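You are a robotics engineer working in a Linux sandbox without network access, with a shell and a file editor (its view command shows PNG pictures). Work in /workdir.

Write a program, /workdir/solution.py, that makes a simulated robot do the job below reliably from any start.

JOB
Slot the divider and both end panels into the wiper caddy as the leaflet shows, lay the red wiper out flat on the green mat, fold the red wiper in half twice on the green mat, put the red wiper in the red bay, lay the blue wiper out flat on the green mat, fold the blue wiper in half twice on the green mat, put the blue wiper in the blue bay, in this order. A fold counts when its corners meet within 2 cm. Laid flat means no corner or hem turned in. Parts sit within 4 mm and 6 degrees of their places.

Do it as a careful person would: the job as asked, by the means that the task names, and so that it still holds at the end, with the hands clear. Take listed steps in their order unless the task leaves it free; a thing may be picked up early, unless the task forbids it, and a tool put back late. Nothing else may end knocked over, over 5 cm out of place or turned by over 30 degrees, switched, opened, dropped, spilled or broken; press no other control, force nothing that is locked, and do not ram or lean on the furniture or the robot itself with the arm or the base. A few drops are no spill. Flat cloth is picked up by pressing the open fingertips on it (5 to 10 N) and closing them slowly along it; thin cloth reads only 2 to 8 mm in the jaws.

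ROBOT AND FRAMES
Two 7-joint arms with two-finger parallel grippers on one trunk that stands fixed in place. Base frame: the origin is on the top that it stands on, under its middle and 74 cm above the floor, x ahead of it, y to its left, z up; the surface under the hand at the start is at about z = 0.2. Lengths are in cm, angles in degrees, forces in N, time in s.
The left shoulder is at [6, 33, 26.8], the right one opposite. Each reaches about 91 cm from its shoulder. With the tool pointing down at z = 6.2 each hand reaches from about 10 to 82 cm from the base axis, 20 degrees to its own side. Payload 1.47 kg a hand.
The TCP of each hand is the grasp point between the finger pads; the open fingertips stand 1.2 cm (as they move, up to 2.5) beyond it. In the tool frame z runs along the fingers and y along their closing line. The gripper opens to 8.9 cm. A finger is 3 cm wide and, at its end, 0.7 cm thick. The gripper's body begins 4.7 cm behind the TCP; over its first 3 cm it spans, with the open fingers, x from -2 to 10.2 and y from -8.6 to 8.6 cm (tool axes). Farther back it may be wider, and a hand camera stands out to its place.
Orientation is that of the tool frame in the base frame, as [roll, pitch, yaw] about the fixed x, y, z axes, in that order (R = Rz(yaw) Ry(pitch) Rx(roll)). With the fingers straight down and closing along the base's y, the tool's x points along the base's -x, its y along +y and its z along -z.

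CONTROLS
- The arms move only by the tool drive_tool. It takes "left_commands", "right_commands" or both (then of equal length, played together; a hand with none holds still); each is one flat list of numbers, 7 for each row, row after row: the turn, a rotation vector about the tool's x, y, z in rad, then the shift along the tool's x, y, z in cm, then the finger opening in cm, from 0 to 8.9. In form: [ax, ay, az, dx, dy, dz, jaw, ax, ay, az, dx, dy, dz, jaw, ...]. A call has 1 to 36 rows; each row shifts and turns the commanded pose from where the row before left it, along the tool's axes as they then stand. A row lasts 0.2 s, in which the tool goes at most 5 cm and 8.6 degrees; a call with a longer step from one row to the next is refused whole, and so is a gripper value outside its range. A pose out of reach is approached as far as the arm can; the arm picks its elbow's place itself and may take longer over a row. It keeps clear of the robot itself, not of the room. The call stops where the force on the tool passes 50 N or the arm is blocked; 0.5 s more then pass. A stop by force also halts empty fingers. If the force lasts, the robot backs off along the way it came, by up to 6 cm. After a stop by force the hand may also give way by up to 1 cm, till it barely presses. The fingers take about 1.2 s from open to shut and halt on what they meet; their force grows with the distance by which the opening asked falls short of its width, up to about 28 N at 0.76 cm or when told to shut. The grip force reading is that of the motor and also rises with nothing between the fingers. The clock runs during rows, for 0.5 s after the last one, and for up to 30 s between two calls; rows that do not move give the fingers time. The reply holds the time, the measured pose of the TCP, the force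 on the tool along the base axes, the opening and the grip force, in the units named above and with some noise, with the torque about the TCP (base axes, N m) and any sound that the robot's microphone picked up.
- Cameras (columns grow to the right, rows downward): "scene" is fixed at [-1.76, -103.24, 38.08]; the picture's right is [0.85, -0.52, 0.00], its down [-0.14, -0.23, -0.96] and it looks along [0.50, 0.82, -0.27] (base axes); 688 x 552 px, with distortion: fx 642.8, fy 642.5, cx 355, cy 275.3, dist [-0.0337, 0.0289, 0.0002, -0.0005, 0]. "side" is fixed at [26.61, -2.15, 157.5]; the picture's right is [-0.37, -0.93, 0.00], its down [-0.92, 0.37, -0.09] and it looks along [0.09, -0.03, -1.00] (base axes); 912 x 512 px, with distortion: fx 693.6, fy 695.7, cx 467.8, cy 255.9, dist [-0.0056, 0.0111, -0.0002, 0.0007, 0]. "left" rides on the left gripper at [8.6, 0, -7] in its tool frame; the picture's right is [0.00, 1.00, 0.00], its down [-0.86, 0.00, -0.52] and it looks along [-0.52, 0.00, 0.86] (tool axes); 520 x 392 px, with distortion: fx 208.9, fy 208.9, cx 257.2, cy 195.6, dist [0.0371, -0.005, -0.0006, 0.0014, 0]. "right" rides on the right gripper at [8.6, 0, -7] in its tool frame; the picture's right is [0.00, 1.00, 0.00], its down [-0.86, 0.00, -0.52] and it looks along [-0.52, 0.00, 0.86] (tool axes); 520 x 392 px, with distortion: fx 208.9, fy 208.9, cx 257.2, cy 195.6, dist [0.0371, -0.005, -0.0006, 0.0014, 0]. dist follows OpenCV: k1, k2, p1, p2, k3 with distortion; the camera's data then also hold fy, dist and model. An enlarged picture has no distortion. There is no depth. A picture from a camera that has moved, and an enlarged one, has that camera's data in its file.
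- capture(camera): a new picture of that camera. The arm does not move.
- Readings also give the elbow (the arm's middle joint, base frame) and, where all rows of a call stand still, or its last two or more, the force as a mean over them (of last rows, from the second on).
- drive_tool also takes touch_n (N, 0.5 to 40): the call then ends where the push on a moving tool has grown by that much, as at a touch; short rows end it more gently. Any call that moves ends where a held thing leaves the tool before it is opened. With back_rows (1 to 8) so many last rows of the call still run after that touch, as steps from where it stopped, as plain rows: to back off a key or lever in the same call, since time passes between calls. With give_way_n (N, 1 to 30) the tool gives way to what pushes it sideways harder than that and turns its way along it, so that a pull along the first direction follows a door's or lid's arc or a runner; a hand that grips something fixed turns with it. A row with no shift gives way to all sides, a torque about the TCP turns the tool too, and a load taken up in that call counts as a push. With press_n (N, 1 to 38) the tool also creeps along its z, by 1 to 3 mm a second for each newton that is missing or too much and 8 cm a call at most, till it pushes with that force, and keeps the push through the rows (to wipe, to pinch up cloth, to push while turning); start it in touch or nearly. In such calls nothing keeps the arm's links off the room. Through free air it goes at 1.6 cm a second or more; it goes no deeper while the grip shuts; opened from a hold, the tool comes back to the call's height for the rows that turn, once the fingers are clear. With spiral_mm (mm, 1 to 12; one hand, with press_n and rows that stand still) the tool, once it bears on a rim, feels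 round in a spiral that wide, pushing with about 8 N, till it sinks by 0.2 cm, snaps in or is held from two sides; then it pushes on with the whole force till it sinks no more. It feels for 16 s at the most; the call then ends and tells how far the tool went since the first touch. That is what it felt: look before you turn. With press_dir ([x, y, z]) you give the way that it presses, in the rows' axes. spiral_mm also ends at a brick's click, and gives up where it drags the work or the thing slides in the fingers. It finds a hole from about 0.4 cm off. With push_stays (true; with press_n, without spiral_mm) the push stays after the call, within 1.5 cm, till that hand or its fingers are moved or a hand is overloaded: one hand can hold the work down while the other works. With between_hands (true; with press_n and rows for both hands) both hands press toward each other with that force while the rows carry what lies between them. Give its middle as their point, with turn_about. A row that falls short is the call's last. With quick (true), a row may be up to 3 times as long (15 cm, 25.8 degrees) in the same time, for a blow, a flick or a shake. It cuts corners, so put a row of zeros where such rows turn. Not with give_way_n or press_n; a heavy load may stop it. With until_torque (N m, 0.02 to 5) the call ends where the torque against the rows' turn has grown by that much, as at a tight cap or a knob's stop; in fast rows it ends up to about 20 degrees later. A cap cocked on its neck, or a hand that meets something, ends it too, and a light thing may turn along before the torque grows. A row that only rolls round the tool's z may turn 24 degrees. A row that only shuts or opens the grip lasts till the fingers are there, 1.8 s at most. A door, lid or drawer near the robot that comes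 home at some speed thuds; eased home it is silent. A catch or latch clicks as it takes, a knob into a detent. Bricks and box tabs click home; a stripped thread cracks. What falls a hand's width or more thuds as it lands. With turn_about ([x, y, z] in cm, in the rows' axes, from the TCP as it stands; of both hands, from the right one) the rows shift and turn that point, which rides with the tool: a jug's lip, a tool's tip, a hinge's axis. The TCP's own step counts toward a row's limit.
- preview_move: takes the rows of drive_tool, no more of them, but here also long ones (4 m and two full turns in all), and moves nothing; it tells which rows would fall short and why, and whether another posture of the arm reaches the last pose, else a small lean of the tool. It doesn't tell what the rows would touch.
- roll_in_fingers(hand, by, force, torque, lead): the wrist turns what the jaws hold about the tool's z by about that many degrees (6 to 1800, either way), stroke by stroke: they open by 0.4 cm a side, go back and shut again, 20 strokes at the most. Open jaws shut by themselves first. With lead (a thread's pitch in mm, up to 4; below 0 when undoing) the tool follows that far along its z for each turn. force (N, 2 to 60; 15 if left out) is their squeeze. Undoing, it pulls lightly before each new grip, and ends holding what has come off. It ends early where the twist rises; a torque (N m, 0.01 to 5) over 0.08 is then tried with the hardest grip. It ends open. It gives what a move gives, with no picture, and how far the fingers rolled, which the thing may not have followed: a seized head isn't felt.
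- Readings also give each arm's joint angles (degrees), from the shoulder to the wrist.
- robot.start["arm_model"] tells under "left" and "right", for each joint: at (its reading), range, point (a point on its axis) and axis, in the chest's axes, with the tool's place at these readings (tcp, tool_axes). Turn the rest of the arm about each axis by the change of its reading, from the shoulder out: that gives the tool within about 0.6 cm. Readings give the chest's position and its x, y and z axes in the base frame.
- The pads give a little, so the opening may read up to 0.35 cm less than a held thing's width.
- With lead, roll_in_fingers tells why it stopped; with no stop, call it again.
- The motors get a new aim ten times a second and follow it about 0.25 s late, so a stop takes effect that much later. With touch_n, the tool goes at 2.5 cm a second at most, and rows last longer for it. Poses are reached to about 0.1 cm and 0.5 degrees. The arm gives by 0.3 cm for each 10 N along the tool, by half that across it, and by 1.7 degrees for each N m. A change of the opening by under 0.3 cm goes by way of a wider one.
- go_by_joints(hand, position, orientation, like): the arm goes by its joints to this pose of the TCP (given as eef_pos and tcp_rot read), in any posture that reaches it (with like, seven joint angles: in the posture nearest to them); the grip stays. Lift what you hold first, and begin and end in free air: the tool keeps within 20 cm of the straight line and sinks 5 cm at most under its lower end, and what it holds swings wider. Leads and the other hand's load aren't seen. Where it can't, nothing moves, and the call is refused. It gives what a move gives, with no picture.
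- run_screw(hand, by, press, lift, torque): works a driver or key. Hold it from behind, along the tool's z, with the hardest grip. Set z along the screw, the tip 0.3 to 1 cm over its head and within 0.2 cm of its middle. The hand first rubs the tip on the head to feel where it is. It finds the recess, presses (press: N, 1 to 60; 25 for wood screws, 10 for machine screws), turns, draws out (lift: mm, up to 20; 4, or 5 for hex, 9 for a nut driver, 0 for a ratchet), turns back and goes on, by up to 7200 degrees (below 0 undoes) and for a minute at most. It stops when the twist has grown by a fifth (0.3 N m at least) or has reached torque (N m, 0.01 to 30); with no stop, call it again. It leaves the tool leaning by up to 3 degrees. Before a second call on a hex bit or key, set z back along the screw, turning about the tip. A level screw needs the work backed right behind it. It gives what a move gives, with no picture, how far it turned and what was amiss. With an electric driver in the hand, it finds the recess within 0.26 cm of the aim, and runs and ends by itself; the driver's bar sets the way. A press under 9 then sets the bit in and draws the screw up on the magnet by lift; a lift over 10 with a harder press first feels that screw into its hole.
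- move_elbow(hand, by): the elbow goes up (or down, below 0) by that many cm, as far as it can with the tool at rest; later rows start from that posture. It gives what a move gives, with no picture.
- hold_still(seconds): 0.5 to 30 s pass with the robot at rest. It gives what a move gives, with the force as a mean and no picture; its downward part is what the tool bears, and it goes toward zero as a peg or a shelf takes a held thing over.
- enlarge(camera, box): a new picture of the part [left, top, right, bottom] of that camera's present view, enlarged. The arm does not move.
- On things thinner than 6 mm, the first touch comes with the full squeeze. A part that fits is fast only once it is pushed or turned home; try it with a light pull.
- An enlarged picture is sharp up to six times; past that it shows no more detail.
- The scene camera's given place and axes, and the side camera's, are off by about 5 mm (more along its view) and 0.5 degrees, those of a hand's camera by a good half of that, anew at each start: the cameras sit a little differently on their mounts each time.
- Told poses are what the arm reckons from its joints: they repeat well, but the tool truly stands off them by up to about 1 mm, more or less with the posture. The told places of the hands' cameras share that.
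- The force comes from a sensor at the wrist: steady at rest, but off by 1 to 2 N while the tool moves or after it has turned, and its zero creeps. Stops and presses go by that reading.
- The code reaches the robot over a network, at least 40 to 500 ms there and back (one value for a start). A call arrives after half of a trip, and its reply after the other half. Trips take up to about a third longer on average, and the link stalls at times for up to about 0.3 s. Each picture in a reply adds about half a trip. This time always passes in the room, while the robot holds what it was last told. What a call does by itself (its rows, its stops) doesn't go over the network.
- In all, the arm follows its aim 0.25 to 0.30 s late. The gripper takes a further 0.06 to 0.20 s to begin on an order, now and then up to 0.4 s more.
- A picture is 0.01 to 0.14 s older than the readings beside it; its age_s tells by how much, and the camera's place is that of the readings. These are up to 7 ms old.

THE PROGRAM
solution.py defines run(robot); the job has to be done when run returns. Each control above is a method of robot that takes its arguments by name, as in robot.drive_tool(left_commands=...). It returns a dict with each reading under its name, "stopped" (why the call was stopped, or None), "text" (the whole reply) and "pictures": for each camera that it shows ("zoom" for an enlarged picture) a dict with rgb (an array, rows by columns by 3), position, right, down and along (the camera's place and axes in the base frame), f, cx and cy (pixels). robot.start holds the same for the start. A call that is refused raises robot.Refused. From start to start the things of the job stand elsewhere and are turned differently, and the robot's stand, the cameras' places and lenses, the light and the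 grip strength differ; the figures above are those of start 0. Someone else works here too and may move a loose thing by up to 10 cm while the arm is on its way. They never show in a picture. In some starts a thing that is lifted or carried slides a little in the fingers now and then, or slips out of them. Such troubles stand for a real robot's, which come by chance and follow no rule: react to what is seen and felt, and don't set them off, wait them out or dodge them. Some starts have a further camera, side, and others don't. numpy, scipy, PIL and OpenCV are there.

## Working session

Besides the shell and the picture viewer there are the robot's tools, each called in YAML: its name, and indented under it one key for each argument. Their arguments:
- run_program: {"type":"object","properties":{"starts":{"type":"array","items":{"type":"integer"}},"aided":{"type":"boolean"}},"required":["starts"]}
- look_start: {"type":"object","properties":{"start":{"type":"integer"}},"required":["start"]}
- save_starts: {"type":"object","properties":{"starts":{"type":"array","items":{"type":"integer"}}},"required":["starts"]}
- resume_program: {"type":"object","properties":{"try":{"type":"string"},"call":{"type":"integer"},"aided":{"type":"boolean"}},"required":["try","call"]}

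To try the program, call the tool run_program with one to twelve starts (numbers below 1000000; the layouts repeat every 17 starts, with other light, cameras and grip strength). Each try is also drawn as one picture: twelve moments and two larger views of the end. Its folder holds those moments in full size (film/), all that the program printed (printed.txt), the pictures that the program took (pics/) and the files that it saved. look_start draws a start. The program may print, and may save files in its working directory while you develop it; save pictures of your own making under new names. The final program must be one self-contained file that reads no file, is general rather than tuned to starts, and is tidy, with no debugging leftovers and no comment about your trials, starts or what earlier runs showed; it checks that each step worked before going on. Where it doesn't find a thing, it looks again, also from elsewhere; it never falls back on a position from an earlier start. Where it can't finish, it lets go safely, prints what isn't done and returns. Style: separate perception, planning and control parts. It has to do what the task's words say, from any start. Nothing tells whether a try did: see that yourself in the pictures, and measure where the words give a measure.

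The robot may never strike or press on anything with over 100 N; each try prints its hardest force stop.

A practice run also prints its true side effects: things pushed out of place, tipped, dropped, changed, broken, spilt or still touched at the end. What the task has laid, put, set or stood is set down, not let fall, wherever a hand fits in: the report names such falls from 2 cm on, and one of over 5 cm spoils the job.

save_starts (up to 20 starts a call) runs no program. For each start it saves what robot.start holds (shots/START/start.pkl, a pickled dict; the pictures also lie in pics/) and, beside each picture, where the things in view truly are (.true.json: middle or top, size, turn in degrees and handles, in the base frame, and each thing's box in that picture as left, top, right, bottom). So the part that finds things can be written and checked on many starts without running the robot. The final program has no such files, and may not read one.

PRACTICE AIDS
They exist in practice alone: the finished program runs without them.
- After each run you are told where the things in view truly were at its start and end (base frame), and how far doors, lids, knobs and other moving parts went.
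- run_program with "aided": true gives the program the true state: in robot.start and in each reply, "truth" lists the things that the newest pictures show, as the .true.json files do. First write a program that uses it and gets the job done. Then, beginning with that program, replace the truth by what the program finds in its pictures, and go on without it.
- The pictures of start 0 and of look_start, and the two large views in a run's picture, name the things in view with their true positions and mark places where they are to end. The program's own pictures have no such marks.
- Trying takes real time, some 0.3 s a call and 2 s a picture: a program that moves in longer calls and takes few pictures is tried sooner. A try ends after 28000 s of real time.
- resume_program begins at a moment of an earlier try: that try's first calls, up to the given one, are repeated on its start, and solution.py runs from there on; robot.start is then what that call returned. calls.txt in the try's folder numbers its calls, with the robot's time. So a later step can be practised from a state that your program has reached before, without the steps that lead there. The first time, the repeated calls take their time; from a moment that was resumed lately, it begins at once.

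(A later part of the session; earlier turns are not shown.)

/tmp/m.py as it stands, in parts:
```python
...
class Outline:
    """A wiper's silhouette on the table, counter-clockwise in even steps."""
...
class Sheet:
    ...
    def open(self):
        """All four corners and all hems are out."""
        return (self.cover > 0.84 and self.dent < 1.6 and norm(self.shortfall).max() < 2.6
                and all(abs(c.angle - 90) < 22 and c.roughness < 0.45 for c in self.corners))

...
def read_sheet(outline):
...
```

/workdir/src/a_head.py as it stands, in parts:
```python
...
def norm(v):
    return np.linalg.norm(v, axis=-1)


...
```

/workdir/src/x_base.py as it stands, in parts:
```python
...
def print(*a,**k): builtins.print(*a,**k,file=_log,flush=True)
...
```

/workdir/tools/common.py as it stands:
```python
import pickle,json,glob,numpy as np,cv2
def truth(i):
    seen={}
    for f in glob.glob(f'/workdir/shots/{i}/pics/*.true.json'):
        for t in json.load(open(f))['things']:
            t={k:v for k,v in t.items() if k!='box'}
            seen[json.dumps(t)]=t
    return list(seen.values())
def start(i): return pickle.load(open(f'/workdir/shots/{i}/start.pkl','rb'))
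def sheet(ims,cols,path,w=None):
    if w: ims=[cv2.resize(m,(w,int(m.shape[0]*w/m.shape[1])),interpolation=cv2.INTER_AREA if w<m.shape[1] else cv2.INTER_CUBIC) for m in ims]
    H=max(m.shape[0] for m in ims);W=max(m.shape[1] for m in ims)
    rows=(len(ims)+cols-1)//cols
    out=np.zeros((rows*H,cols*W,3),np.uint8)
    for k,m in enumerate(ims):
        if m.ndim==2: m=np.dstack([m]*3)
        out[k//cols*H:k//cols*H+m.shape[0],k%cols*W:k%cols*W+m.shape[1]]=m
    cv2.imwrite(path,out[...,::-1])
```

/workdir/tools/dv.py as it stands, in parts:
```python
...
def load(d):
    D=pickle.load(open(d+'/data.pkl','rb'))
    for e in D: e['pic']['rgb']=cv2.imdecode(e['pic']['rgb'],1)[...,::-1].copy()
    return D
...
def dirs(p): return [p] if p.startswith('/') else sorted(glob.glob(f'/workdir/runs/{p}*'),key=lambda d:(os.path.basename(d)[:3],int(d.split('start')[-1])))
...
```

```bash
cd /workdir && cat src/d_cloth.py && cat src/x_base.py && cat exp/e16.py && cat tools/dv.py tools/lg.sh && ls runs | tail -20
```

```text
# ---------------------------------------------------------------- perception: wipers

STEP = 0.25


@dataclass
class Corner:
    """A tip of an outline. Its arms point away from it, forward and backward along the outline."""
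    index: int
    point: np.ndarray
    forward: np.ndarray
    backward: np.ndarray
    roughness: float

    @property
    def angle(self):
        return float((heading(self.backward) - heading(self.forward)) % 360)

    @property
    def inward(self):
        return along(heading(self.forward) + self.angle / 2)

    @property
    def doubt(self):
        """Near 0 for a square, crisp tip such as a corner of the cloth itself."""
        return abs(self.angle - 88) / 25 + self.roughness / 0.25


class Outline:
    """A wiper's silhouette on the table, counter-clockwise in even steps."""

    def __init__(self, points, whole=True):
        if cv2.contourArea(np.float32(points), oriented=True) < 0:
            points = points[::-1]
        points = ndimage.gaussian_filter1d(points, 0.8, axis=0, mode="wrap")
        closed = np.concatenate([points, points[:1]])
        way = np.concatenate([[0], np.cumsum(norm(np.diff(closed, axis=0)))])
        stations = np.arange(0, way[-1], STEP)
        self.points = np.stack([np.interp(stations, way, closed[:, k]) for k in (0, 1)], -1)
        self.whole, self.area = whole, area_of(points)
        self.middle = (points.min(0) + points.max(0)) / 2

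    def stretch(self, start, end):
        return self.points[np.arange(start, end + 1) % len(self.points)]

    def between(self, a, b):
        return self.stretch(a.index, a.index + (b.index - a.index) % len(self.points))

    def corner(self, index, arm=3.0):
        n, tip = int(arm / STEP), self.points[index]
        arms = self.stretch(index + 2, index + n), self.stretch(index - n, index - 2)
        lines = [fit_line(points) for points in arms]
        lines = [(p, d * np.sign((p - tip) @ d)) for p, d in lines]
        roughness = max(np.abs((points - p) @ across(d)).max() for points, (p, d) in zip(arms, lines))
        point = crossing(*lines) if abs(lines[0][1] @ across(lines[1][1])) > 0.2 else tip
        blunt = norm(point - tip)
        return Corner(index, point if blunt < 0.5 else tip, lines[0][1], lines[1][1],
                      roughness + max(0.0, min(blunt, 1.5) - 0.25))

    def corners(self, widest=140):
        """The convex tips."""
        turn = sum(wrap(heading(np.roll(self.points, -n, 0) - self.points)
                        - heading(self.points - np.roll(self.points, n, 0))) for n in (3, 7)) / 2
        peaks = (turn == ndimage.maximum_filter1d(turn, 13, mode="wrap")) & (turn > 30)
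        return [c for c in map(self.corner, np.flatnonzero(peaks)) if c.angle < widest]

    def farthest(self, direction, near=None, within=6.0):
        """The corner that stands out most in a direction, if need be among the points near a place."""
        reach = self.points @ direction
        if near is not None:
            reach = np.where(norm(self.points - near) < within, reach, -np.inf)
            if not np.isfinite(reach.max()):
                raise Trouble("the wiper is not where it was laid")
        return self.corner(int(reach.argmax()))

    def box(self, angle):
        """The four corners of a roughly oblong outline, counter-clockwise from the near right one."""
        return [self.farthest(along(angle + turn)) for turn in (225, 315, 45, 135)]

    def turn(self):
        return float(wrap(cv2.minAreaRect(np.float32(self.points))[2], 90))


def find_wiper(view, colour, allowed, z=0.45):
    """The largest patch of the colour whose middle is at an allowed place, or None."""
    mask = cv2.morphologyEx(np.uint8(view.tint(colour) > TINT_LEAST[colour]), cv2.MORPH_CLOSE, np.ones((3, 3)))
    found = [view.ground(blob, z) for blob in blobs(cv2.morphologyEx(mask, cv2.MORPH_OPEN, np.ones((2, 2))), 150)]
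    found = [points for points in found if area_of(points) > 25 and allowed(np.median(points, 0))]
    if not found:
        return None
    points = max(found, key=area_of)
    return Outline(points, bool(view.shows(lift(points, z), margin=3).all()))


@dataclass
class Sheet:
    """An outline read as a wiper lying open."""
    corners: list
    frame: Frame
    shortfall: np.ndarray
    cover: float
    dent: float

    @property
    def open(self):
        """All four corners and all hems are out."""
        return (self.cover > 0.84 and self.dent < 1.6 and norm(self.shortfall).max() < 2.6
                and all(abs(c.angle - 90) < 22 and c.roughness < 0.45 for c in self.corners))

    @property
    def flat(self):
        return self.open and self.cover > 0.955 and self.dent < 0.9 and norm(self.shortfall).max() < 0.9


def read_sheet(outline):
    corners = outline.box(outline.turn())
    points = np.array([c.point for c in corners])
    square = np.array([[-1, -1], [1, -1], [1, 1], [-1, 1]]) * WIPER / 2
    offsets = points - points.mean(0)
    frame = Frame(points.mean(0), float(np.mean(wrap(heading(offsets) - heading(square)))))
    dent = max(np.abs((outline.between(a, b) - a.point) @ across(unit(b.point - a.point))).max()
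               for a, b in zip(corners, corners[1:] + corners[:1]))
    return Sheet(corners, frame, frame.out(square) - points, outline.area / WIPER ** 2, float(dent))


def hems(outline):
    """Pairs of tips that may be the two ends of one hem, as (doubt, first, second), likeliest first."""
    found = []
    for a, b in itertools.permutations(outline.corners(), 2):
        length, edge = norm(b.point - a.point), outline.between(a, b)
        if 0.7 * WIPER < length < WIPER + 2 and len(edge) * STEP < 1.45 * WIPER:
            u = unit(b.point - a.point)
            bulge = (edge - a.point) @ -across(u)
            skew = abs(wrap(heading(a.forward) - heading(u))) + abs(wrap(heading(b.backward) - heading(-u)))
            found.append((abs(length - WIPER + 0.5) / 2 + max(bulge.max(), -0.5 * bulge.min()) / 2 + skew / 60
                          + (min(a.doubt, 3) + min(b.doubt, 3)) / 2, a, b))
    return sorted(found, key=lambda hem: hem[0])
import numpy as np, cv2, time, pickle
from scipy.spatial.transform import Rotation as Rot
HANDS=('left','right')
DOWN=Rot.from_euler('xyz',[180,0,180],degrees=True)
def rot_of(p):
    return Rot.from_rotvec([p[4],p[5],0],degrees=True)*Rot.from_euler('z',p[3],degrees=True)*DOWN
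def pose_of(pos,R,near_yaw):
    z=R.apply([0,0,1.]); ax=np.cross([0,0,-1.],z); s=np.linalg.norm(ax)
    t=ax/s*np.degrees(np.arctan2(s,-z[2])) if s>1e-9 else np.zeros(3)
    x=(Rot.from_rotvec(t,degrees=True).inv()*R*DOWN.inv()).apply([1.,0,0])
    yaw=np.degrees(np.arctan2(x[1],x[0])); yaw=near_yaw+(yaw-near_yaw+180)%360-180
    return np.array([*pos,yaw,t[0],t[1]])
def P(x,y,z,yaw=0,tx=0,ty=0,jaw=8.9): return np.array([x,y,z,yaw,tx,ty,jaw],float)
def pitched(x,y,z,yaw,pitch,jaw=8.9):
    a=np.radians(yaw); return P(x,y,z,yaw,-np.sin(a)*pitch,np.cos(a)*pitch,jaw)
def to_rows(ps):
    out=[]
    for a,b in zip(ps[:-1],ps[1:]):
        Ra=rot_of(a)
        out+=[*(Ra.inv()*rot_of(b)).as_rotvec(),*Ra.inv().apply(b[:3]-a[:3]),float(np.clip(b[6],0,8.9))]
    return [float(v) for v in out]
class Rig:
    def __init__(s,robot):
        s.robot=robot; s.r=robot.start; s.cmd={}
        for h in HANDS:
            q7=s.r[h+'_joint angles'][6]; p=s.r[h+'_eef_pos']; sg=1 if h=='left' else -1
            az=np.degrees(np.arctan2(p[1]-33*sg,p[0]-6))
            s.cmd[h]=P(0,0,0,az+sg*(180+q7)); s.cmd[h][6]=8.9 if s.r[h+'_opening']>8.5 else (0 if s.r[h+'_opening']<.9 else s.r[h+'_opening']); s.sync(h)
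    def meas(s,h): return pose_of(s.r[h+'_eef_pos'],Rot.from_euler('xyz',s.r[h+'_tcp_rot'],degrees=True),s.cmd[h][3])
    def sync(s,h): s.cmd[h][:6]=s.meas(h)
    def move(s,speed=4.5,turn=8,rows=1,**kw):
        paths={h:np.atleast_2d(kw.pop(h)) for h in HANDS if h in kw}
        seq={h:[s.cmd[h].copy()] for h in paths}
        for k in range(len(next(iter(paths.values())))):
            n=rows
            for h in paths:
                d=paths[h][k]-seq[h][-1]
                n=max(n,np.linalg.norm(d[:3])/speed,(abs(d[3])+np.linalg.norm(d[4:6]))/turn)
            n=int(np.ceil(n-1e-6))
            for h in paths:
                a=seq[h][-1]; seq[h]+=[a+(paths[h][k]-a)*(i+1)/n for i in range(n)]
        N=len(next(iter(seq.values())))-1
        for i in range(0,N,36):
            s.r=s.robot.drive_tool(**{h+'_commands':to_rows(seq[h][i:i+37]) for h in seq},**kw)
            for h in seq:
                s.cmd[h]=seq[h][min(i+36,N)].copy()
                if s.r['stopped'] or 'press_n' in kw or np.linalg.norm(s.meas(h)[:3]-s.cmd[h][:3])>1: s.sync(h)
            extra=[l for l in s.r['text'].split('\n') if not l.startswith(('t:','left_','right_','chest','left joints','right joints'))]
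            if extra: print('   !',s.r['t'],extra)
            if 'other arm' in s.r['text'] or s.r['stopped'] and 'touch_n' not in kw: raise RuntimeError(s.r['stopped'])
            if s.r['stopped']: break
        return s.r
    def rel(s,h,dx=0,dy=0,dz=0,jaw=None):
        p=s.cmd[h].copy(); p[:3]+=[dx,dy,dz]
        if jaw is not None: p[6]=jaw
        return p
    def show(s,tag=''):
        print(tag,'t',s.r['t'],*[f"{h[0]}:{np.round(s.meas(h),2).tolist()} F{s.r[h+'_force']} o{s.r[h+'_opening']} g{s.r[h+'_grip_force']}" for h in HANDS])
    def cap(s,c):
        r=s.robot.capture(camera=c); s.truth=r.get('truth'); return r['pictures'][c]
    def thing(s,name,cam='side'):
        s.cap(cam); T=s.truth; T=T['things'] if isinstance(T,dict) else T
        return [t for t in T if t['name']==name]
import builtins
_log=open('log.txt','w')
def print(*a,**k): builtins.print(*a,**k,file=_log,flush=True)
def project(pic,X):
    d=np.atleast_2d(X)-pic['position']; z=d@pic['along']
    return np.stack([pic['cx']+pic['f']*(d@pic['right'])/z,pic['cy']+pic['f']*(d@pic['down'])/z],-1)
_cams={}
def zoom(g,cam,X,half):
    if cam not in _cams or cam in HANDS: _cams[cam]=g.robot.start['pictures'].get(cam) if cam not in HANDS and cam in g.robot.start['pictures'] else g.cap(cam)
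    p=_cams[cam]; u,v=project(p,np.array(X,float))[0]; r=half*p['f']/np.linalg.norm(np.array(X)-p['position']); H,W=p['rgb'].shape[:2]
    r=g.robot.enlarge(camera=cam,box=[int(max(0,u-r)),int(max(0,v-r*.8)),int(min(W,u+r)),int(min(H,v+r*.8))]); g.truth=r.get('truth'); return r['pictures']['zoom']
def cloth(g,name='red wiper',cam='side'):
    t=g.thing(name,cam)
    if not t: print('  not seen'); return None
    C=np.array(t[0]['own_corners']); print('  ',name,C.tolist(),'open',t[0]['lies_open'],'top',t[0]['top_z'],'sides',np.round(np.linalg.norm(C-np.roll(C,-1,0),axis=1),1).tolist()); return C
def pinch(g,poses,w=3,z0=3.8,zc=2.9):
    g.move(**{h:P(*p[:2],z0,p[2],jaw=w) for h,p in poses.items()},speed=3)
    g.move(**{h:P(*p[:2],zc,p[2],jaw=w) for h,p in poses.items()},rows=2)
    g.move(**{h:g.rel(h) for h in poses},rows=3,press_n=7); g.show('pressed')
    g.move(**{h:g.rel(h,jaw=0,dz=-.01) for h in poses},rows=1,press_n=7); g.show('shut')
def sweep(g,E,w=3.5,depth=2.3,r0=4,r1=8,F=7,n=8,keep=1.0):
    # E: hand -> (edge point, inward unit vector, yaw)
    def pose(h,c,z,roll,jaw):
        p,m,yaw=E[h]; t=np.array([m[1],-m[0]])*roll; q=p+m*(c-2.45*np.sin(np.radians(roll)))
        return P(*q,z,yaw,*t,jaw=jaw)
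    c0=depth-w/2
    g.move(**{h:pose(h,c0,5,r0,w) for h in E},speed=3); g.move(**{h:pose(h,c0,2.9,r0,w) for h in E},rows=3)
    g.move(**{h:g.rel(h) for h in E},rows=3,press_n=F); g.show('pressed')
    g.move(**{h:pose(h,c0+keep*w/2,g.cmd[h][2],r1,0) for h in E},rows=n,press_n=F); g.show('shut')
def edge_pose(p,m,yaw,c,z,roll,jaw):
    t=np.array([m[1],-m[0]])*roll; q=p+m*(c-2.45*np.sin(np.radians(roll)))
    return P(*q,z,yaw,*t,jaw=jaw)
def stagger(g,E,w=5.5,gap=.3,s=2.0,back=2.0,r0=-3,r1=2,r2=4,F=6,n=8,look=None):
    A=lambda c,z,roll,jaw:{h:edge_pose(*E[h],c,g.cmd[h][2] if z is None else z,roll,jaw) for h in E}
    c0=w/2-gap
    g.move(**A(c0,5.5,r0,w),speed=3,rows=3); g.move(**A(c0,2.9,r0,w),rows=3)
    g.move(**{h:g.rel(h) for h in E},rows=3,press_n=F)
    if s: g.move(**A(c0+s,None,r0,w),rows=5,press_n=F)
    if r1!=r0: g.move(**A(c0+s,None,r1,w),rows=4,press_n=F)
    g.show(' pressed')
    if look: look()
    g.move(**A(c0+s+w/2-back,None,r2,0),rows=n,press_n=F); g.show(' shut')
    return c0+s+w/2-back
un=lambda v:v/np.linalg.norm(v)
def grab(g,poses,w=3,z=2.9,F=7,n=6,pre=None):
    g.move(**{h:P(*p[:2],z+2.5,*p[2:],jaw=w) for h,p in poses.items()},speed=3,rows=3)
    g.move(**{h:P(*p[:2],z,*p[2:],jaw=w) for h,p in poses.items()},rows=3)
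    g.move(**{h:g.rel(h) for h in poses},rows=3,press_n=F)
    if pre: g.move(**{h:g.rel(h,*pre[h]) for h in poses},rows=4,press_n=F)
    g.move(**{h:g.rel(h,jaw=0,dz=-.01) for h in poses},rows=n,press_n=F); g.show('shut')
def taut(g,F=2,d=2):
    u=un(g.cmd['left'][:3]-g.cmd['right'][:3])
    g.move(left=g.rel('left',*(d*u)),right=g.rel('right',*(-d*u)),speed=.3,touch_n=F); g.show('taut')
    return np.linalg.norm(g.cmd['left'][:3]-g.cmd['right'][:3])/2
def back(pic,uv,z):
    K=np.array([[pic['f'],0,pic['cx']],[0,pic.get('fy',pic['f']),pic['cy']],[0,0,1]])
    n=cv2.undistortPoints(np.asarray(uv,np.float64).reshape(-1,1,2),K,np.array(pic.get('dist',[0]*5),float)).reshape(-1,2)
    d=n[:,:1]*np.array(pic['right'])+n[:,1:]*np.array(pic['down'])+np.array(pic['along']); o=np.array(pic['position'])
    return (o+d*((z-o[2])/d[:,2:]))[:,:2]
def outline(pic,near,z=.5,ch=0):
    f=cv2.GaussianBlur(pic['rgb'].astype(np.float32),(0,0),.7); m=((f[...,ch]-f[...,1])/(f.sum(2)+30)>.06).astype(np.uint8)
    cs=[c[:,0] for c in cv2.findContours(m,cv2.RETR_EXTERNAL,cv2.CHAIN_APPROX_NONE)[0] if cv2.contourArea(c)>800]
    return min((back(pic,c,z) for c in cs),key=lambda p:np.linalg.norm(p.mean(0)-near))
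def lean(d,deg): return np.array([-d[1],d[0]])*deg
def tug(g,h,p,d,yaw,F=4):
    g.move(**{h:P(*p,8,yaw,jaw=.6)},rows=3); g.move(**{h:P(*p,3.1,yaw,jaw=.6)},speed=1.5)
    g.move(**{h:g.rel(h)},rows=3,press_n=F); g.move(**{h:g.rel(h,*d)},speed=.5,press_n=F); g.move(**{h:g.rel(h,dz=6)})
def sweep2(g,E,w=4.5,depth=3.3,r0=2.5,r1=5,F=7,n=8):
    # E: hand -> (edge point, inward unit vector, yaw, extra tilt)
    def A(c,z,roll,jaw):
        o={h:edge_pose(*E[h][:3],c,g.cmd[h][2] if z is None else z,roll,jaw) for h in E}
        for h in E: o[h][4:6]+=E[h][3]
        return o
    c0=depth-w/2
    g.move(**A(c0,6,r0,w),speed=3,rows=3); g.move(**A(c0,2.8,r0,w),rows=3)
    g.move(**{h:g.rel(h) for h in E},rows=3,press_n=F); g.show('pressed')
    g.move(**A(depth,None,r1,0),rows=n,press_n=F); g.move(**{h:g.rel(h,jaw=0) for h in E},rows=2); g.show('shut')
def ok(g,**goal):
    r=g.robot.preview_move(**{h+'_commands':to_rows([g.cmd[h]]+[g.cmd[h]+(np.atleast_2d(p)[0]-g.cmd[h])*k for k in (.34,.67)]+list(np.atleast_2d(p))) for h,p in goal.items()})
    return r['text']
def at(g,E,spec,z=None):
    # spec: hand -> (outer pad, inner pad, roll)
    o={}
    for h,(a,b,r) in spec.items():
        o[h]=edge_pose(*E[h][:3],(a+b)/2,g.cmd[h][2] if z is None else z,r,b-a); o[h][4:6]+=E[h][3]
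    return o
def peek(g,h): g.robot.enlarge(camera=h,box=[170,160,350,296])
def deep(g,E,h,other=None,look=True):
    def S(a,b,r,c=1.7,d=4.9): return {h:(a,b,r),**({other:(c,d,0)} if other else {})}
    g.move(**at(g,E,S(-.7,4.8,-4),6),speed=3,rows=3); g.move(**at(g,E,S(-.7,4.8,-4),2.8),rows=3)
    g.move(**{k:g.rel(k) for k in E},rows=3,press_n=5)
    g.move(**at(g,E,S(1.5,7,-4)),rows=6,press_n=5)
    g.move(**at(g,E,S(1.5,7,.7)),rows=5,press_n=7); g.show('staggered')
    if look: peek(g,h)
    g.move(**at(g,E,S(3.2,5.9,1,3.2,4.9)),rows=10,press_n=7)
    if look: peek(g,h)
    g.move(**at(g,E,S(4.8,4.8,1.5,4.9,4.9)),rows=12,press_n=7); g.move(**{k:g.rel(k,jaw=0) for k in E},rows=2); g.show('shut')
    if look: peek(g,h)
def spread(g,out,w):
    g.move(**{h:g.rel(h) for h in out},rows=4,press_n=4); g.move(**{h:g.rel(h,*(out[h]*w/2),jaw=w) for h in out},rows=10,press_n=4); g.show('open')
    g.move(**{h:g.rel(h,dz=9) for h in out})
def run(robot):
    g=Rig(robot); C=cloth(g)[:,:2]; Z=np.zeros(2)
    e=un(C[0]+C[1]-C[2]-C[3]); m=np.array([e[1],-e[0]]); a=np.degrees(np.arctan2(m[1],m[0]))
    h='right'; g.move(right=P(30,-18,14,-180,jaw=5.5)); g.move(right=P(30,-18,14,a,jaw=5.5))
    E={h:(C[2]+2*m,e,a,Z)}; deep(g,E,h); p=g.cmd[h].copy()
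    g.move(right=g.rel(h,dz=5,dy=1),speed=1.5); cloth(g); peek(g,h)
    p[2]=3.3; p[4:6]=0; g.move(right=p,speed=1.5); peek(g,h); spread(g,{h:-e},3.6); C=cloth(g)[:,:2]; peek(g,h)
    c=(C[0]+C[1])/2; top=C[1]@e-c@e
    Y={'left':0,'right':-180}; S={'left':-1,'right':1}; T={'left':Z,'right':lean(m,20)}
    g.move(left=P(28,20,14,0,jaw=5.5),right=P(44,-8,14,-180,jaw=3.2))
    E={'left':(c+2*m+top*e,-e,a,T['left']),'right':(c+12.9*m+top*e,-e,a-180,T['right'])}
    g.move(**{h:P(*E[h][0],12,E[h][2],*T[h],jaw=4.5) for h in Y})
    deep(g,E,'left','right')
    d=np.linalg.norm(g.cmd['left'][:2]-g.cmd['right'][:2])/2
    path=lambda pts:{h:[P(35+S[h]*d,y,z,Y[h],0,20*(h=='right'),jaw=0) for y,z in pts] for h in Y}
    g.move(**path([(-2,10),(-3,24),(0,29.5),(12,29.5)]),speed=2); d=taut(g,1.5,1.)-.1; cloth(g,cam='scene'); zoom(g,'scene',[36,12,15],18)
    g.move(**path([(12,26.3),(8,24.3),(-3,21.3),(-13,12)]),speed=1.5); C=cloth(g)[:,:2]; g.cap('left')
    t=(C[2]+C[3])/2+[2,-4.5]
    g.move(**{h:[P(t[0]+(h=='right')*2*d,t[1]-a,z,Y[h],0,20*(h=='right'),jaw=0) for a,z in ((6,11.5),(2,8),(0,5),(0,3.5))] for h in Y},speed=1.5); g.show('over'); cloth(g); peek(g,'left')
    spread(g,{h:np.array([0,1.]) for h in Y},3.6); C=cloth(g)[:,:2]; zoom(g,'scene',[36,0,2],11); g.cap('left')
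    g.move(left=P(25,30,25,0),right=pitched(30,-2,16,-180,20)); O=outline(g.cap('right'),[36,-2]); h='right'
    k=O[abs(O[:,0]-O[:,0].mean())<2]; b=np.array([(O[:,0].min()+O[:,0].max())/2,k[:,1].min()]); print('spine2',b,O.min(0),O.max(0))
    sweep2(g,{h:(b,np.array([0,1.]),-180,np.zeros(2))},w=5.2,depth=4)
    g.move(right=[P(b[0],b[1]+1,6,-180,jaw=0),P(32.6,-25,7,-180,jaw=0),P(32.6,-29,10.5,-180,jaw=0),P(32.6,-35,10.5,-180,jaw=0)],speed=1.5); cloth(g)
    g.move(right=[P(32.6,y,z,-180,jaw=0) for y,z in ((-42,9),(-45.5,7),(-45.8,4.6))],speed=1.2); g.show('in'); cloth(g)
    g.move(right=g.rel(h,jaw=3,dy=-1.2),rows=4); g.move(right=g.rel(h,dz=14)); cloth(g)
    g.move(right=pitched(27,-41,18,-180,20)); g.cap(h)
import sys,glob,os; sys.path[:0]=['/workdir/tools','/tmp']
from common import *
import m
def load(d):
    D=pickle.load(open(d+'/data.pkl','rb'))
    for e in D: e['pic']['rgb']=cv2.imdecode(e['pic']['rgb'],1)[...,::-1].copy()
    return D
def view(e): return m.View(e['pic'],e['hand'] if e['hand'] in m.HANDS else None,e['err'])
def dirs(p): return [p] if p.startswith('/') else sorted(glob.glob(f'/workdir/runs/{p}*'),key=lambda d:(os.path.basename(d)[:3],int(d.split('start')[-1])))
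def draw(e,label):
    im=e['pic']['rgb'].copy(); v=view(e); T=e['truth'] or []; T=T['things'] if isinstance(T,dict) else T
    if e.get('outline') is not None and not os.environ.get('RAW'):
        for c in m.Outline(e['outline']).corners(): cv2.circle(im,tuple(int(a) for a in v.project(m.lift(c.point,.45))),7,(255,255,255),1)
    for t in T:
        if 'own_corners' in t and not os.environ.get('RAW'):
            for k,c in enumerate(t['own_corners']):
                p=tuple(int(a) for a in v.project(np.array(c))); cv2.circle(im,p,2,(255,255,0),-1); cv2.putText(im,str(k),(p[0]+4,p[1]),0,.45,(255,255,0),1)
    cv2.putText(im,f"{label}#{e['n']}{e['hand'][0]} {e['tag']}",(3,20),0,.7,(255,255,0),2); return im
if __name__=='__main__':
    # dv.py cols width run:selector ...   selector = tags or numbers, comma separated
    ims=[]
    for a in sys.argv[3:]:
        p,sel=a.split(':'); sel=sel.split(',')
        for d in dirs(p):
            if os.path.exists(d+'/data.pkl'): ims+=[draw(e,d.split('start')[-1][-6:]) for e in load(d) if str(e['n']) in sel or e['tag'] in sel or any('-' in s and int(s.split('-')[0])<=e['n']<=int(s.split('-')[1]) for s in sel)]
    print(len(ims)); sheet(ims,int(sys.argv[1]),'/workdir/v/a.png',int(sys.argv[2]))
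# lg.sh prefix width [grep pattern]
for d in $(ls -d /workdir/runs/$1* | sort -V); do echo "== $(basename $d)"; grep -E "${3:-.}" $d/log.txt | cut -c1-${2:-200}; done; date
025_start16
025_start2
025_start4
025_start5
025_start6
025_start7
025_start8
025_start9
026_start1
026_start10
026_start11
026_start13
026_start14
026_start15
026_start3
026_start4
026_start6
026_start7
026_start8
026_start9
```

```bash
cd /workdir && cat > /tmp/q.py <<'E'
import sys; sys.path[:0]=['/workdir/tools','/tmp']
from dv import *
np.set_printoptions(precision=2,suppress=True)
rows=[]
for d in dirs('025')+dirs('024')+dirs('023'):
    if not os.path.exists(d+'/data.pkl'): continue
    for e in pickle.load(open(d+'/data.pkl','rb')):
        if e.get('outline') is None: continue
        T=e['truth']; T=T['things'] if isinstance(T,dict) else T
        t=[t for t in T if t['name']==e['colour']+' wiper']
        if not t: continue
        t=t[0]; o=m.Outline(e['outline']); s=m.read_sheet(o)
        C=np.array(t['own_corners'])
        if s.cover>0.8: rows.append((round(s.cover,3),t['lies_open'],t['top_z'],round(s.dent,1),m.norm(s.shortfall).round(1).tolist(),m.norm(C-np.roll(C,-1,0)).round(1).tolist(),d[-8:],e['n']))
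for r in sorted(rows): print(r)
print(t)
E
python /tmp/q.py; grep -h "open True" runs/0[0-2]*/log.txt | cut -c1-220 | head -30
```

```text
(0.814, 0.79, 2.1, 1.1, [1.9, 2.8, 1.3, 2.1], [21.9, 23.3, 22.5, 24.6], '5_start7', 32)
(0.821, 0.81, 2.6, 0.8, [2.8, 3.1, 2.1, 2.5], [16.8, 26.8, 19.2, 27.4], '5_start0', 29)
(0.852, 0.82, 3.0, 1.8, [2.7, 3.3, 3.2, 4.1], [22.6, 25.2, 17.8, 26.7], '5_start7', 35)
(0.856, 0.84, 1.8, 2.6, [2.5, 3.1, 2.5, 3.0], [26.4, 17.9, 22.1, 22.2], '_start16', 33)
(0.868, 0.85, 1.9, 1.2, [2.5, 3.2, 1.4, 2.1], [19.4, 27.2, 23.4, 27.1], '5_start0', 27)
(0.883, 0.88, 2.0, 1.2, [1.9, 1.8, 2.1, 2.1], [21.2, 26.9, 21.8, 26.9], '5_start0', 26)
(0.884, 0.88, 2.0, 1.5, [2.0, 3.1, 1.7, 2.2], [25.0, 22.3, 24.5, 22.5], '_start16', 36)
(0.888, 0.87, 2.3, 0.8, [1.5, 1.2, 2.4, 2.0], [23.0, 26.6, 24.1, 27.6], '5_start0', 24)
(0.889, 0.88, 2.0, 0.9, [1.5, 1.7, 2.0, 2.2], [21.8, 26.9, 21.8, 27.6], '5_start0', 25)
(0.89, 0.88, 2.6, 1.2, [1.4, 1.6, 2.3, 2.6], [26.5, 24.7, 24.7, 24.1], '_start12', 26)
(0.891, 0.86, 2.9, 1.5, [1.7, 2.5, 1.4, 1.6], [23.3, 25.2, 22.6, 26.7], '5_start7', 34)
(0.894, 0.88, 2.5, 0.5, [0.8, 1.2, 1.8, 2.2], [25.9, 20.1, 27.5, 25.9], '_start16', 30)
(0.895, 0.88, 2.6, 2.0, [1.5, 1.8, 2.1, 2.1], [25.7, 25.2, 24.0, 24.8], '_start12', 25)
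(0.897, 0.89, 1.7, 0.4, [1.1, 1.5, 1.4, 1.6], [26.9, 22.6, 27.5, 22.7], '_start16', 20)
(0.899, 0.88, 1.6, 0.7, [1.5, 1.2, 1.9, 1.3], [26.0, 21.9, 27.5, 23.3], '5_start5', 18)
(0.902, 0.9, 2.2, 0.8, [0.7, 0.8, 1.9, 2.1], [26.6, 20.8, 27.6, 26.3], '_start16', 29)
(0.902, 0.91, 2.3, 0.6, [1.1, 1.3, 1.6, 1.8], [27.4, 25.0, 27.2, 25.2], '_start16', 25)
(0.903, 0.89, 2.8, 1.6, [1.3, 2.6, 1.4, 1.6], [25.9, 23.8, 24.2, 24.8], '_start16', 34)
(0.907, 0.9, 2.4, 1.3, [0.3, 1.5, 1.5, 1.8], [24.6, 25.7, 24.5, 25.1], '_start12', 24)
(0.907, 0.91, 2.6, 0.8, [1.1, 1.4, 1.5, 1.6], [27.7, 24.9, 27.2, 25.2], '_start16', 24)
(0.909, 0.91, 2.1, 1.2, [0.5, 0.7, 1.6, 1.8], [27.1, 21.5, 27.6, 26.4], '_start16', 28)
(0.91, 0.91, 2.4, 1.1, [0.8, 0.9, 1.3, 1.4], [27.5, 22.1, 27.5, 26.2], '_start16', 26)
(0.912, 0.91, 1.7, 0.5, [1.1, 1.4, 1.4, 1.4], [27.7, 23.7, 27.5, 23.6], '_start16', 22)
(0.914, 0.91, 1.7, 0.4, [1.2, 0.9, 1.5, 1.3], [27.3, 22.9, 27.5, 23.8], '5_start5', 20)
(0.915, 0.92, 2.6, 1.7, [1.0, 2.4, 0.8, 1.9], [26.1, 23.9, 25.3, 25.4], '_start16', 35)
(0.916, 0.91, 2.5, 1.3, [0.9, 0.4, 2.8, 1.5], [27.3, 27.1, 25.3, 23.4], '_start12', 36)
(0.917, 0.89, 1.7, 0.4, [1.3, 1.4, 1.2, 1.0], [27.6, 23.7, 27.5, 22.7], '_start16', 21)
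(0.919, 0.89, 1.7, 0.4, [1.3, 1.3, 1.1, 1.2], [26.7, 22.9, 27.6, 23.3], '5_start5', 19)
(0.92, 0.92, 2.3, 0.9, [0.7, 0.8, 1.5, 1.6], [27.5, 21.8, 27.5, 26.5], '_start16', 27)
(0.92, 0.93, 1.6, 0.6, [0.8, 0.8, 1.1, 1.2], [27.3, 22.9, 27.5, 24.6], '5_start5', 21)
(0.925, 0.91, 2.6, 0.6, [1.4, 1.7, 1.1, 0.9], [27.7, 24.7, 27.5, 24.0], '_start16', 23)
(0.932, 0.92, 1.7, 0.5, [0.8, 0.7, 1.0, 1.2], [27.5, 23.5, 27.7, 24.7], '5_start5', 22)
{'name': 'red wiper', 'centre': [36.4, -1.1, 1.1], 'corners': [[29.2, 11.9, 0.5], [37.0, -15.7, 1.6], [41.8, -15.3, 1.0], [32.7, 14.2, 1.2]], 'top_z': 3.0, 'own_corners': [[31.9, 14.6, 2.2], [43.3, 2.7, 0.3], [39.8, -15.1, 0.5], [31.9, 5.2, 0.7]], 'lies_open': 0.43}
 419.5   see_wiper #24 l cover 0.908 dent 1.3 short [0.4, 1.4, 1.5, 1.8] open True mat True whole True tips [(1.5, 2.5), (2.1, 0.4), (3.4, 2.2), (1.3, 1.1), (0.5, 0.5)] hems [(1.8, 1.1, 0.5), (2.4, 0.5, 2.5), (2.5, 2.5, 
 339.2   see_wiper #20 r cover 0.897 dent 0.4 short [1.1, 1.5, 1.4, 1.6] open True mat True whole True tips [(0.4, 1.8), (0.5, 2.4), (0.5, 0.1), (1.9, 0.6)] hems [(1.3, 1.8, 2.4), (1.4, 0.1, 0.6), (1.7, 2.4, 0.1)]
 356.6   see_wiper #21 l cover 0.917 dent 0.4 short [1.3, 1.4, 1.3, 1.0] open True mat True whole True tips [(0.2, 0.2), (1.1, 0.3), (0.4, 2.1), (0.5, 2.1)] hems [(0.9, 0.2, 0.3), (1.4, 2.1, 0.2), (1.4, 2.1, 2.1)]
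 373.6   see_wiper #22 r cover 0.912 dent 0.5 short [1.1, 1.4, 1.4, 1.4] open True mat True whole True tips [(0.5, 1.5), (0.7, 1.4), (0.4, 0.1), (0.2, 0.1)] hems [(0.7, 0.1, 0.1), (1.5, 1.5, 1.4), (1.5, 0.1, 1.5)]
 390.8   see_wiper #23 l cover 0.925 dent 0.7 short [1.4, 1.7, 1.1, 0.9] open True mat True whole True tips [(0.3, 0.2), (0.5, 0.2), (0.9, 1.0), (1.2, 1.7)] hems [(0.9, 0.2, 0.2), (1.5, 1.7, 0.2), (2.2, 1.0, 1.7)]
 476.6   see_wiper #26 r cover 0.910 dent 1.4 short [0.6, 0.7, 1.2, 1.5] open True mat True whole True tips [(0.6, 0.1), (1.0, 0.2), (0.3, 2.9), (1.9, 0.3)] hems [(1.3, 0.1, 0.2), (1.9, 0.3, 0.1), (2.0, 2.9, 0.3)]
 493.7   see_wiper #27 l cover 0.920 dent 1.0 short [0.6, 0.7, 1.5, 1.6] open True mat True whole True tips [(0.8, 2.5), (2.0, 0.6), (0.4, 0.2), (0.9, 0.1)] hems [(1.2, 0.2, 0.1), (1.9, 0.6, 0.2), (2.1, 2.5, 0.6)]
 506.4   see_wiper #28 l cover 0.909 dent 1.2 short [0.5, 0.7, 1.6, 1.8] open True mat True whole True tips [(0.6, 2.6), (1.6, 0.3), (0.5, 0.3), (0.8, 0.3)] hems [(1.1, 0.3, 0.3), (1.5, 0.3, 0.3), (1.9, 2.6, 0.3)]
 519.3   see_wiper #29 l cover 0.902 dent 0.9 short [0.6, 0.8, 1.9, 2.1] open True mat True whole True tips [(0.7, 2.8), (2.1, 0.6), (0.5, 0.4), (0.7, 0.2)] hems [(1.1, 0.4, 0.2), (2.0, 0.6, 0.4), (2.1, 2.8, 0.6)]
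 277.7   see_wiper #18 r cover 0.899 dent 0.7 short [1.5, 1.2, 1.8, 1.3] open True mat True whole True tips [(0.9, 0.3), (2.9, 0.1), (0.5, 2.6), (0.4, 2.0)] hems [(1.2, 2.6, 2.0), (1.9, 2.0, 0.3), (3.0, 0.3, 0.1)]
 300.9   see_wiper #19 l cover 0.919 dent 0.4 short [1.3, 1.3, 1.1, 1.2] open True mat True whole True tips [(0.3, 1.9), (1.2, 0.3), (1.2, 0.4), (0.4, 2.0)] hems [(1.3, 2.0, 1.9), (1.5, 0.3, 0.4), (1.9, 1.9, 0.3)]
 322.4   see_wiper #20 r cover 0.914 dent 0.4 short [1.2, 0.9, 1.5, 1.3] open True mat True whole True tips [(0.3, 0.1), (0.6, 0.2), (0.4, 2.0), (0.3, 1.7)] hems [(0.8, 0.1, 0.2), (1.1, 2.0, 1.7), (1.3, 1.7, 0.1)]
 336.0   see_wiper #21 r cover 0.920 dent 0.6 short [0.8, 0.8, 1.2, 1.2] open True mat True whole True tips [(0.6, 0.1), (0.5, 2.2), (0.8, 1.5), (0.2, 0.2)] hems [(0.8, 0.2, 0.1), (1.3, 1.5, 0.2), (1.4, 2.2, 1.5)]
 353.7   see_wiper #22 l cover 0.932 dent 0.6 short [0.8, 0.7, 1.0, 1.2] open True mat True whole True tips [(1.5, 1.3), (0.3, 0.4), (0.7, 0.4), (0.5, 1.5)] hems [(1.0, 0.4, 0.4), (1.5, 1.3, 0.4), (1.7, 0.4, 1.5)]
```

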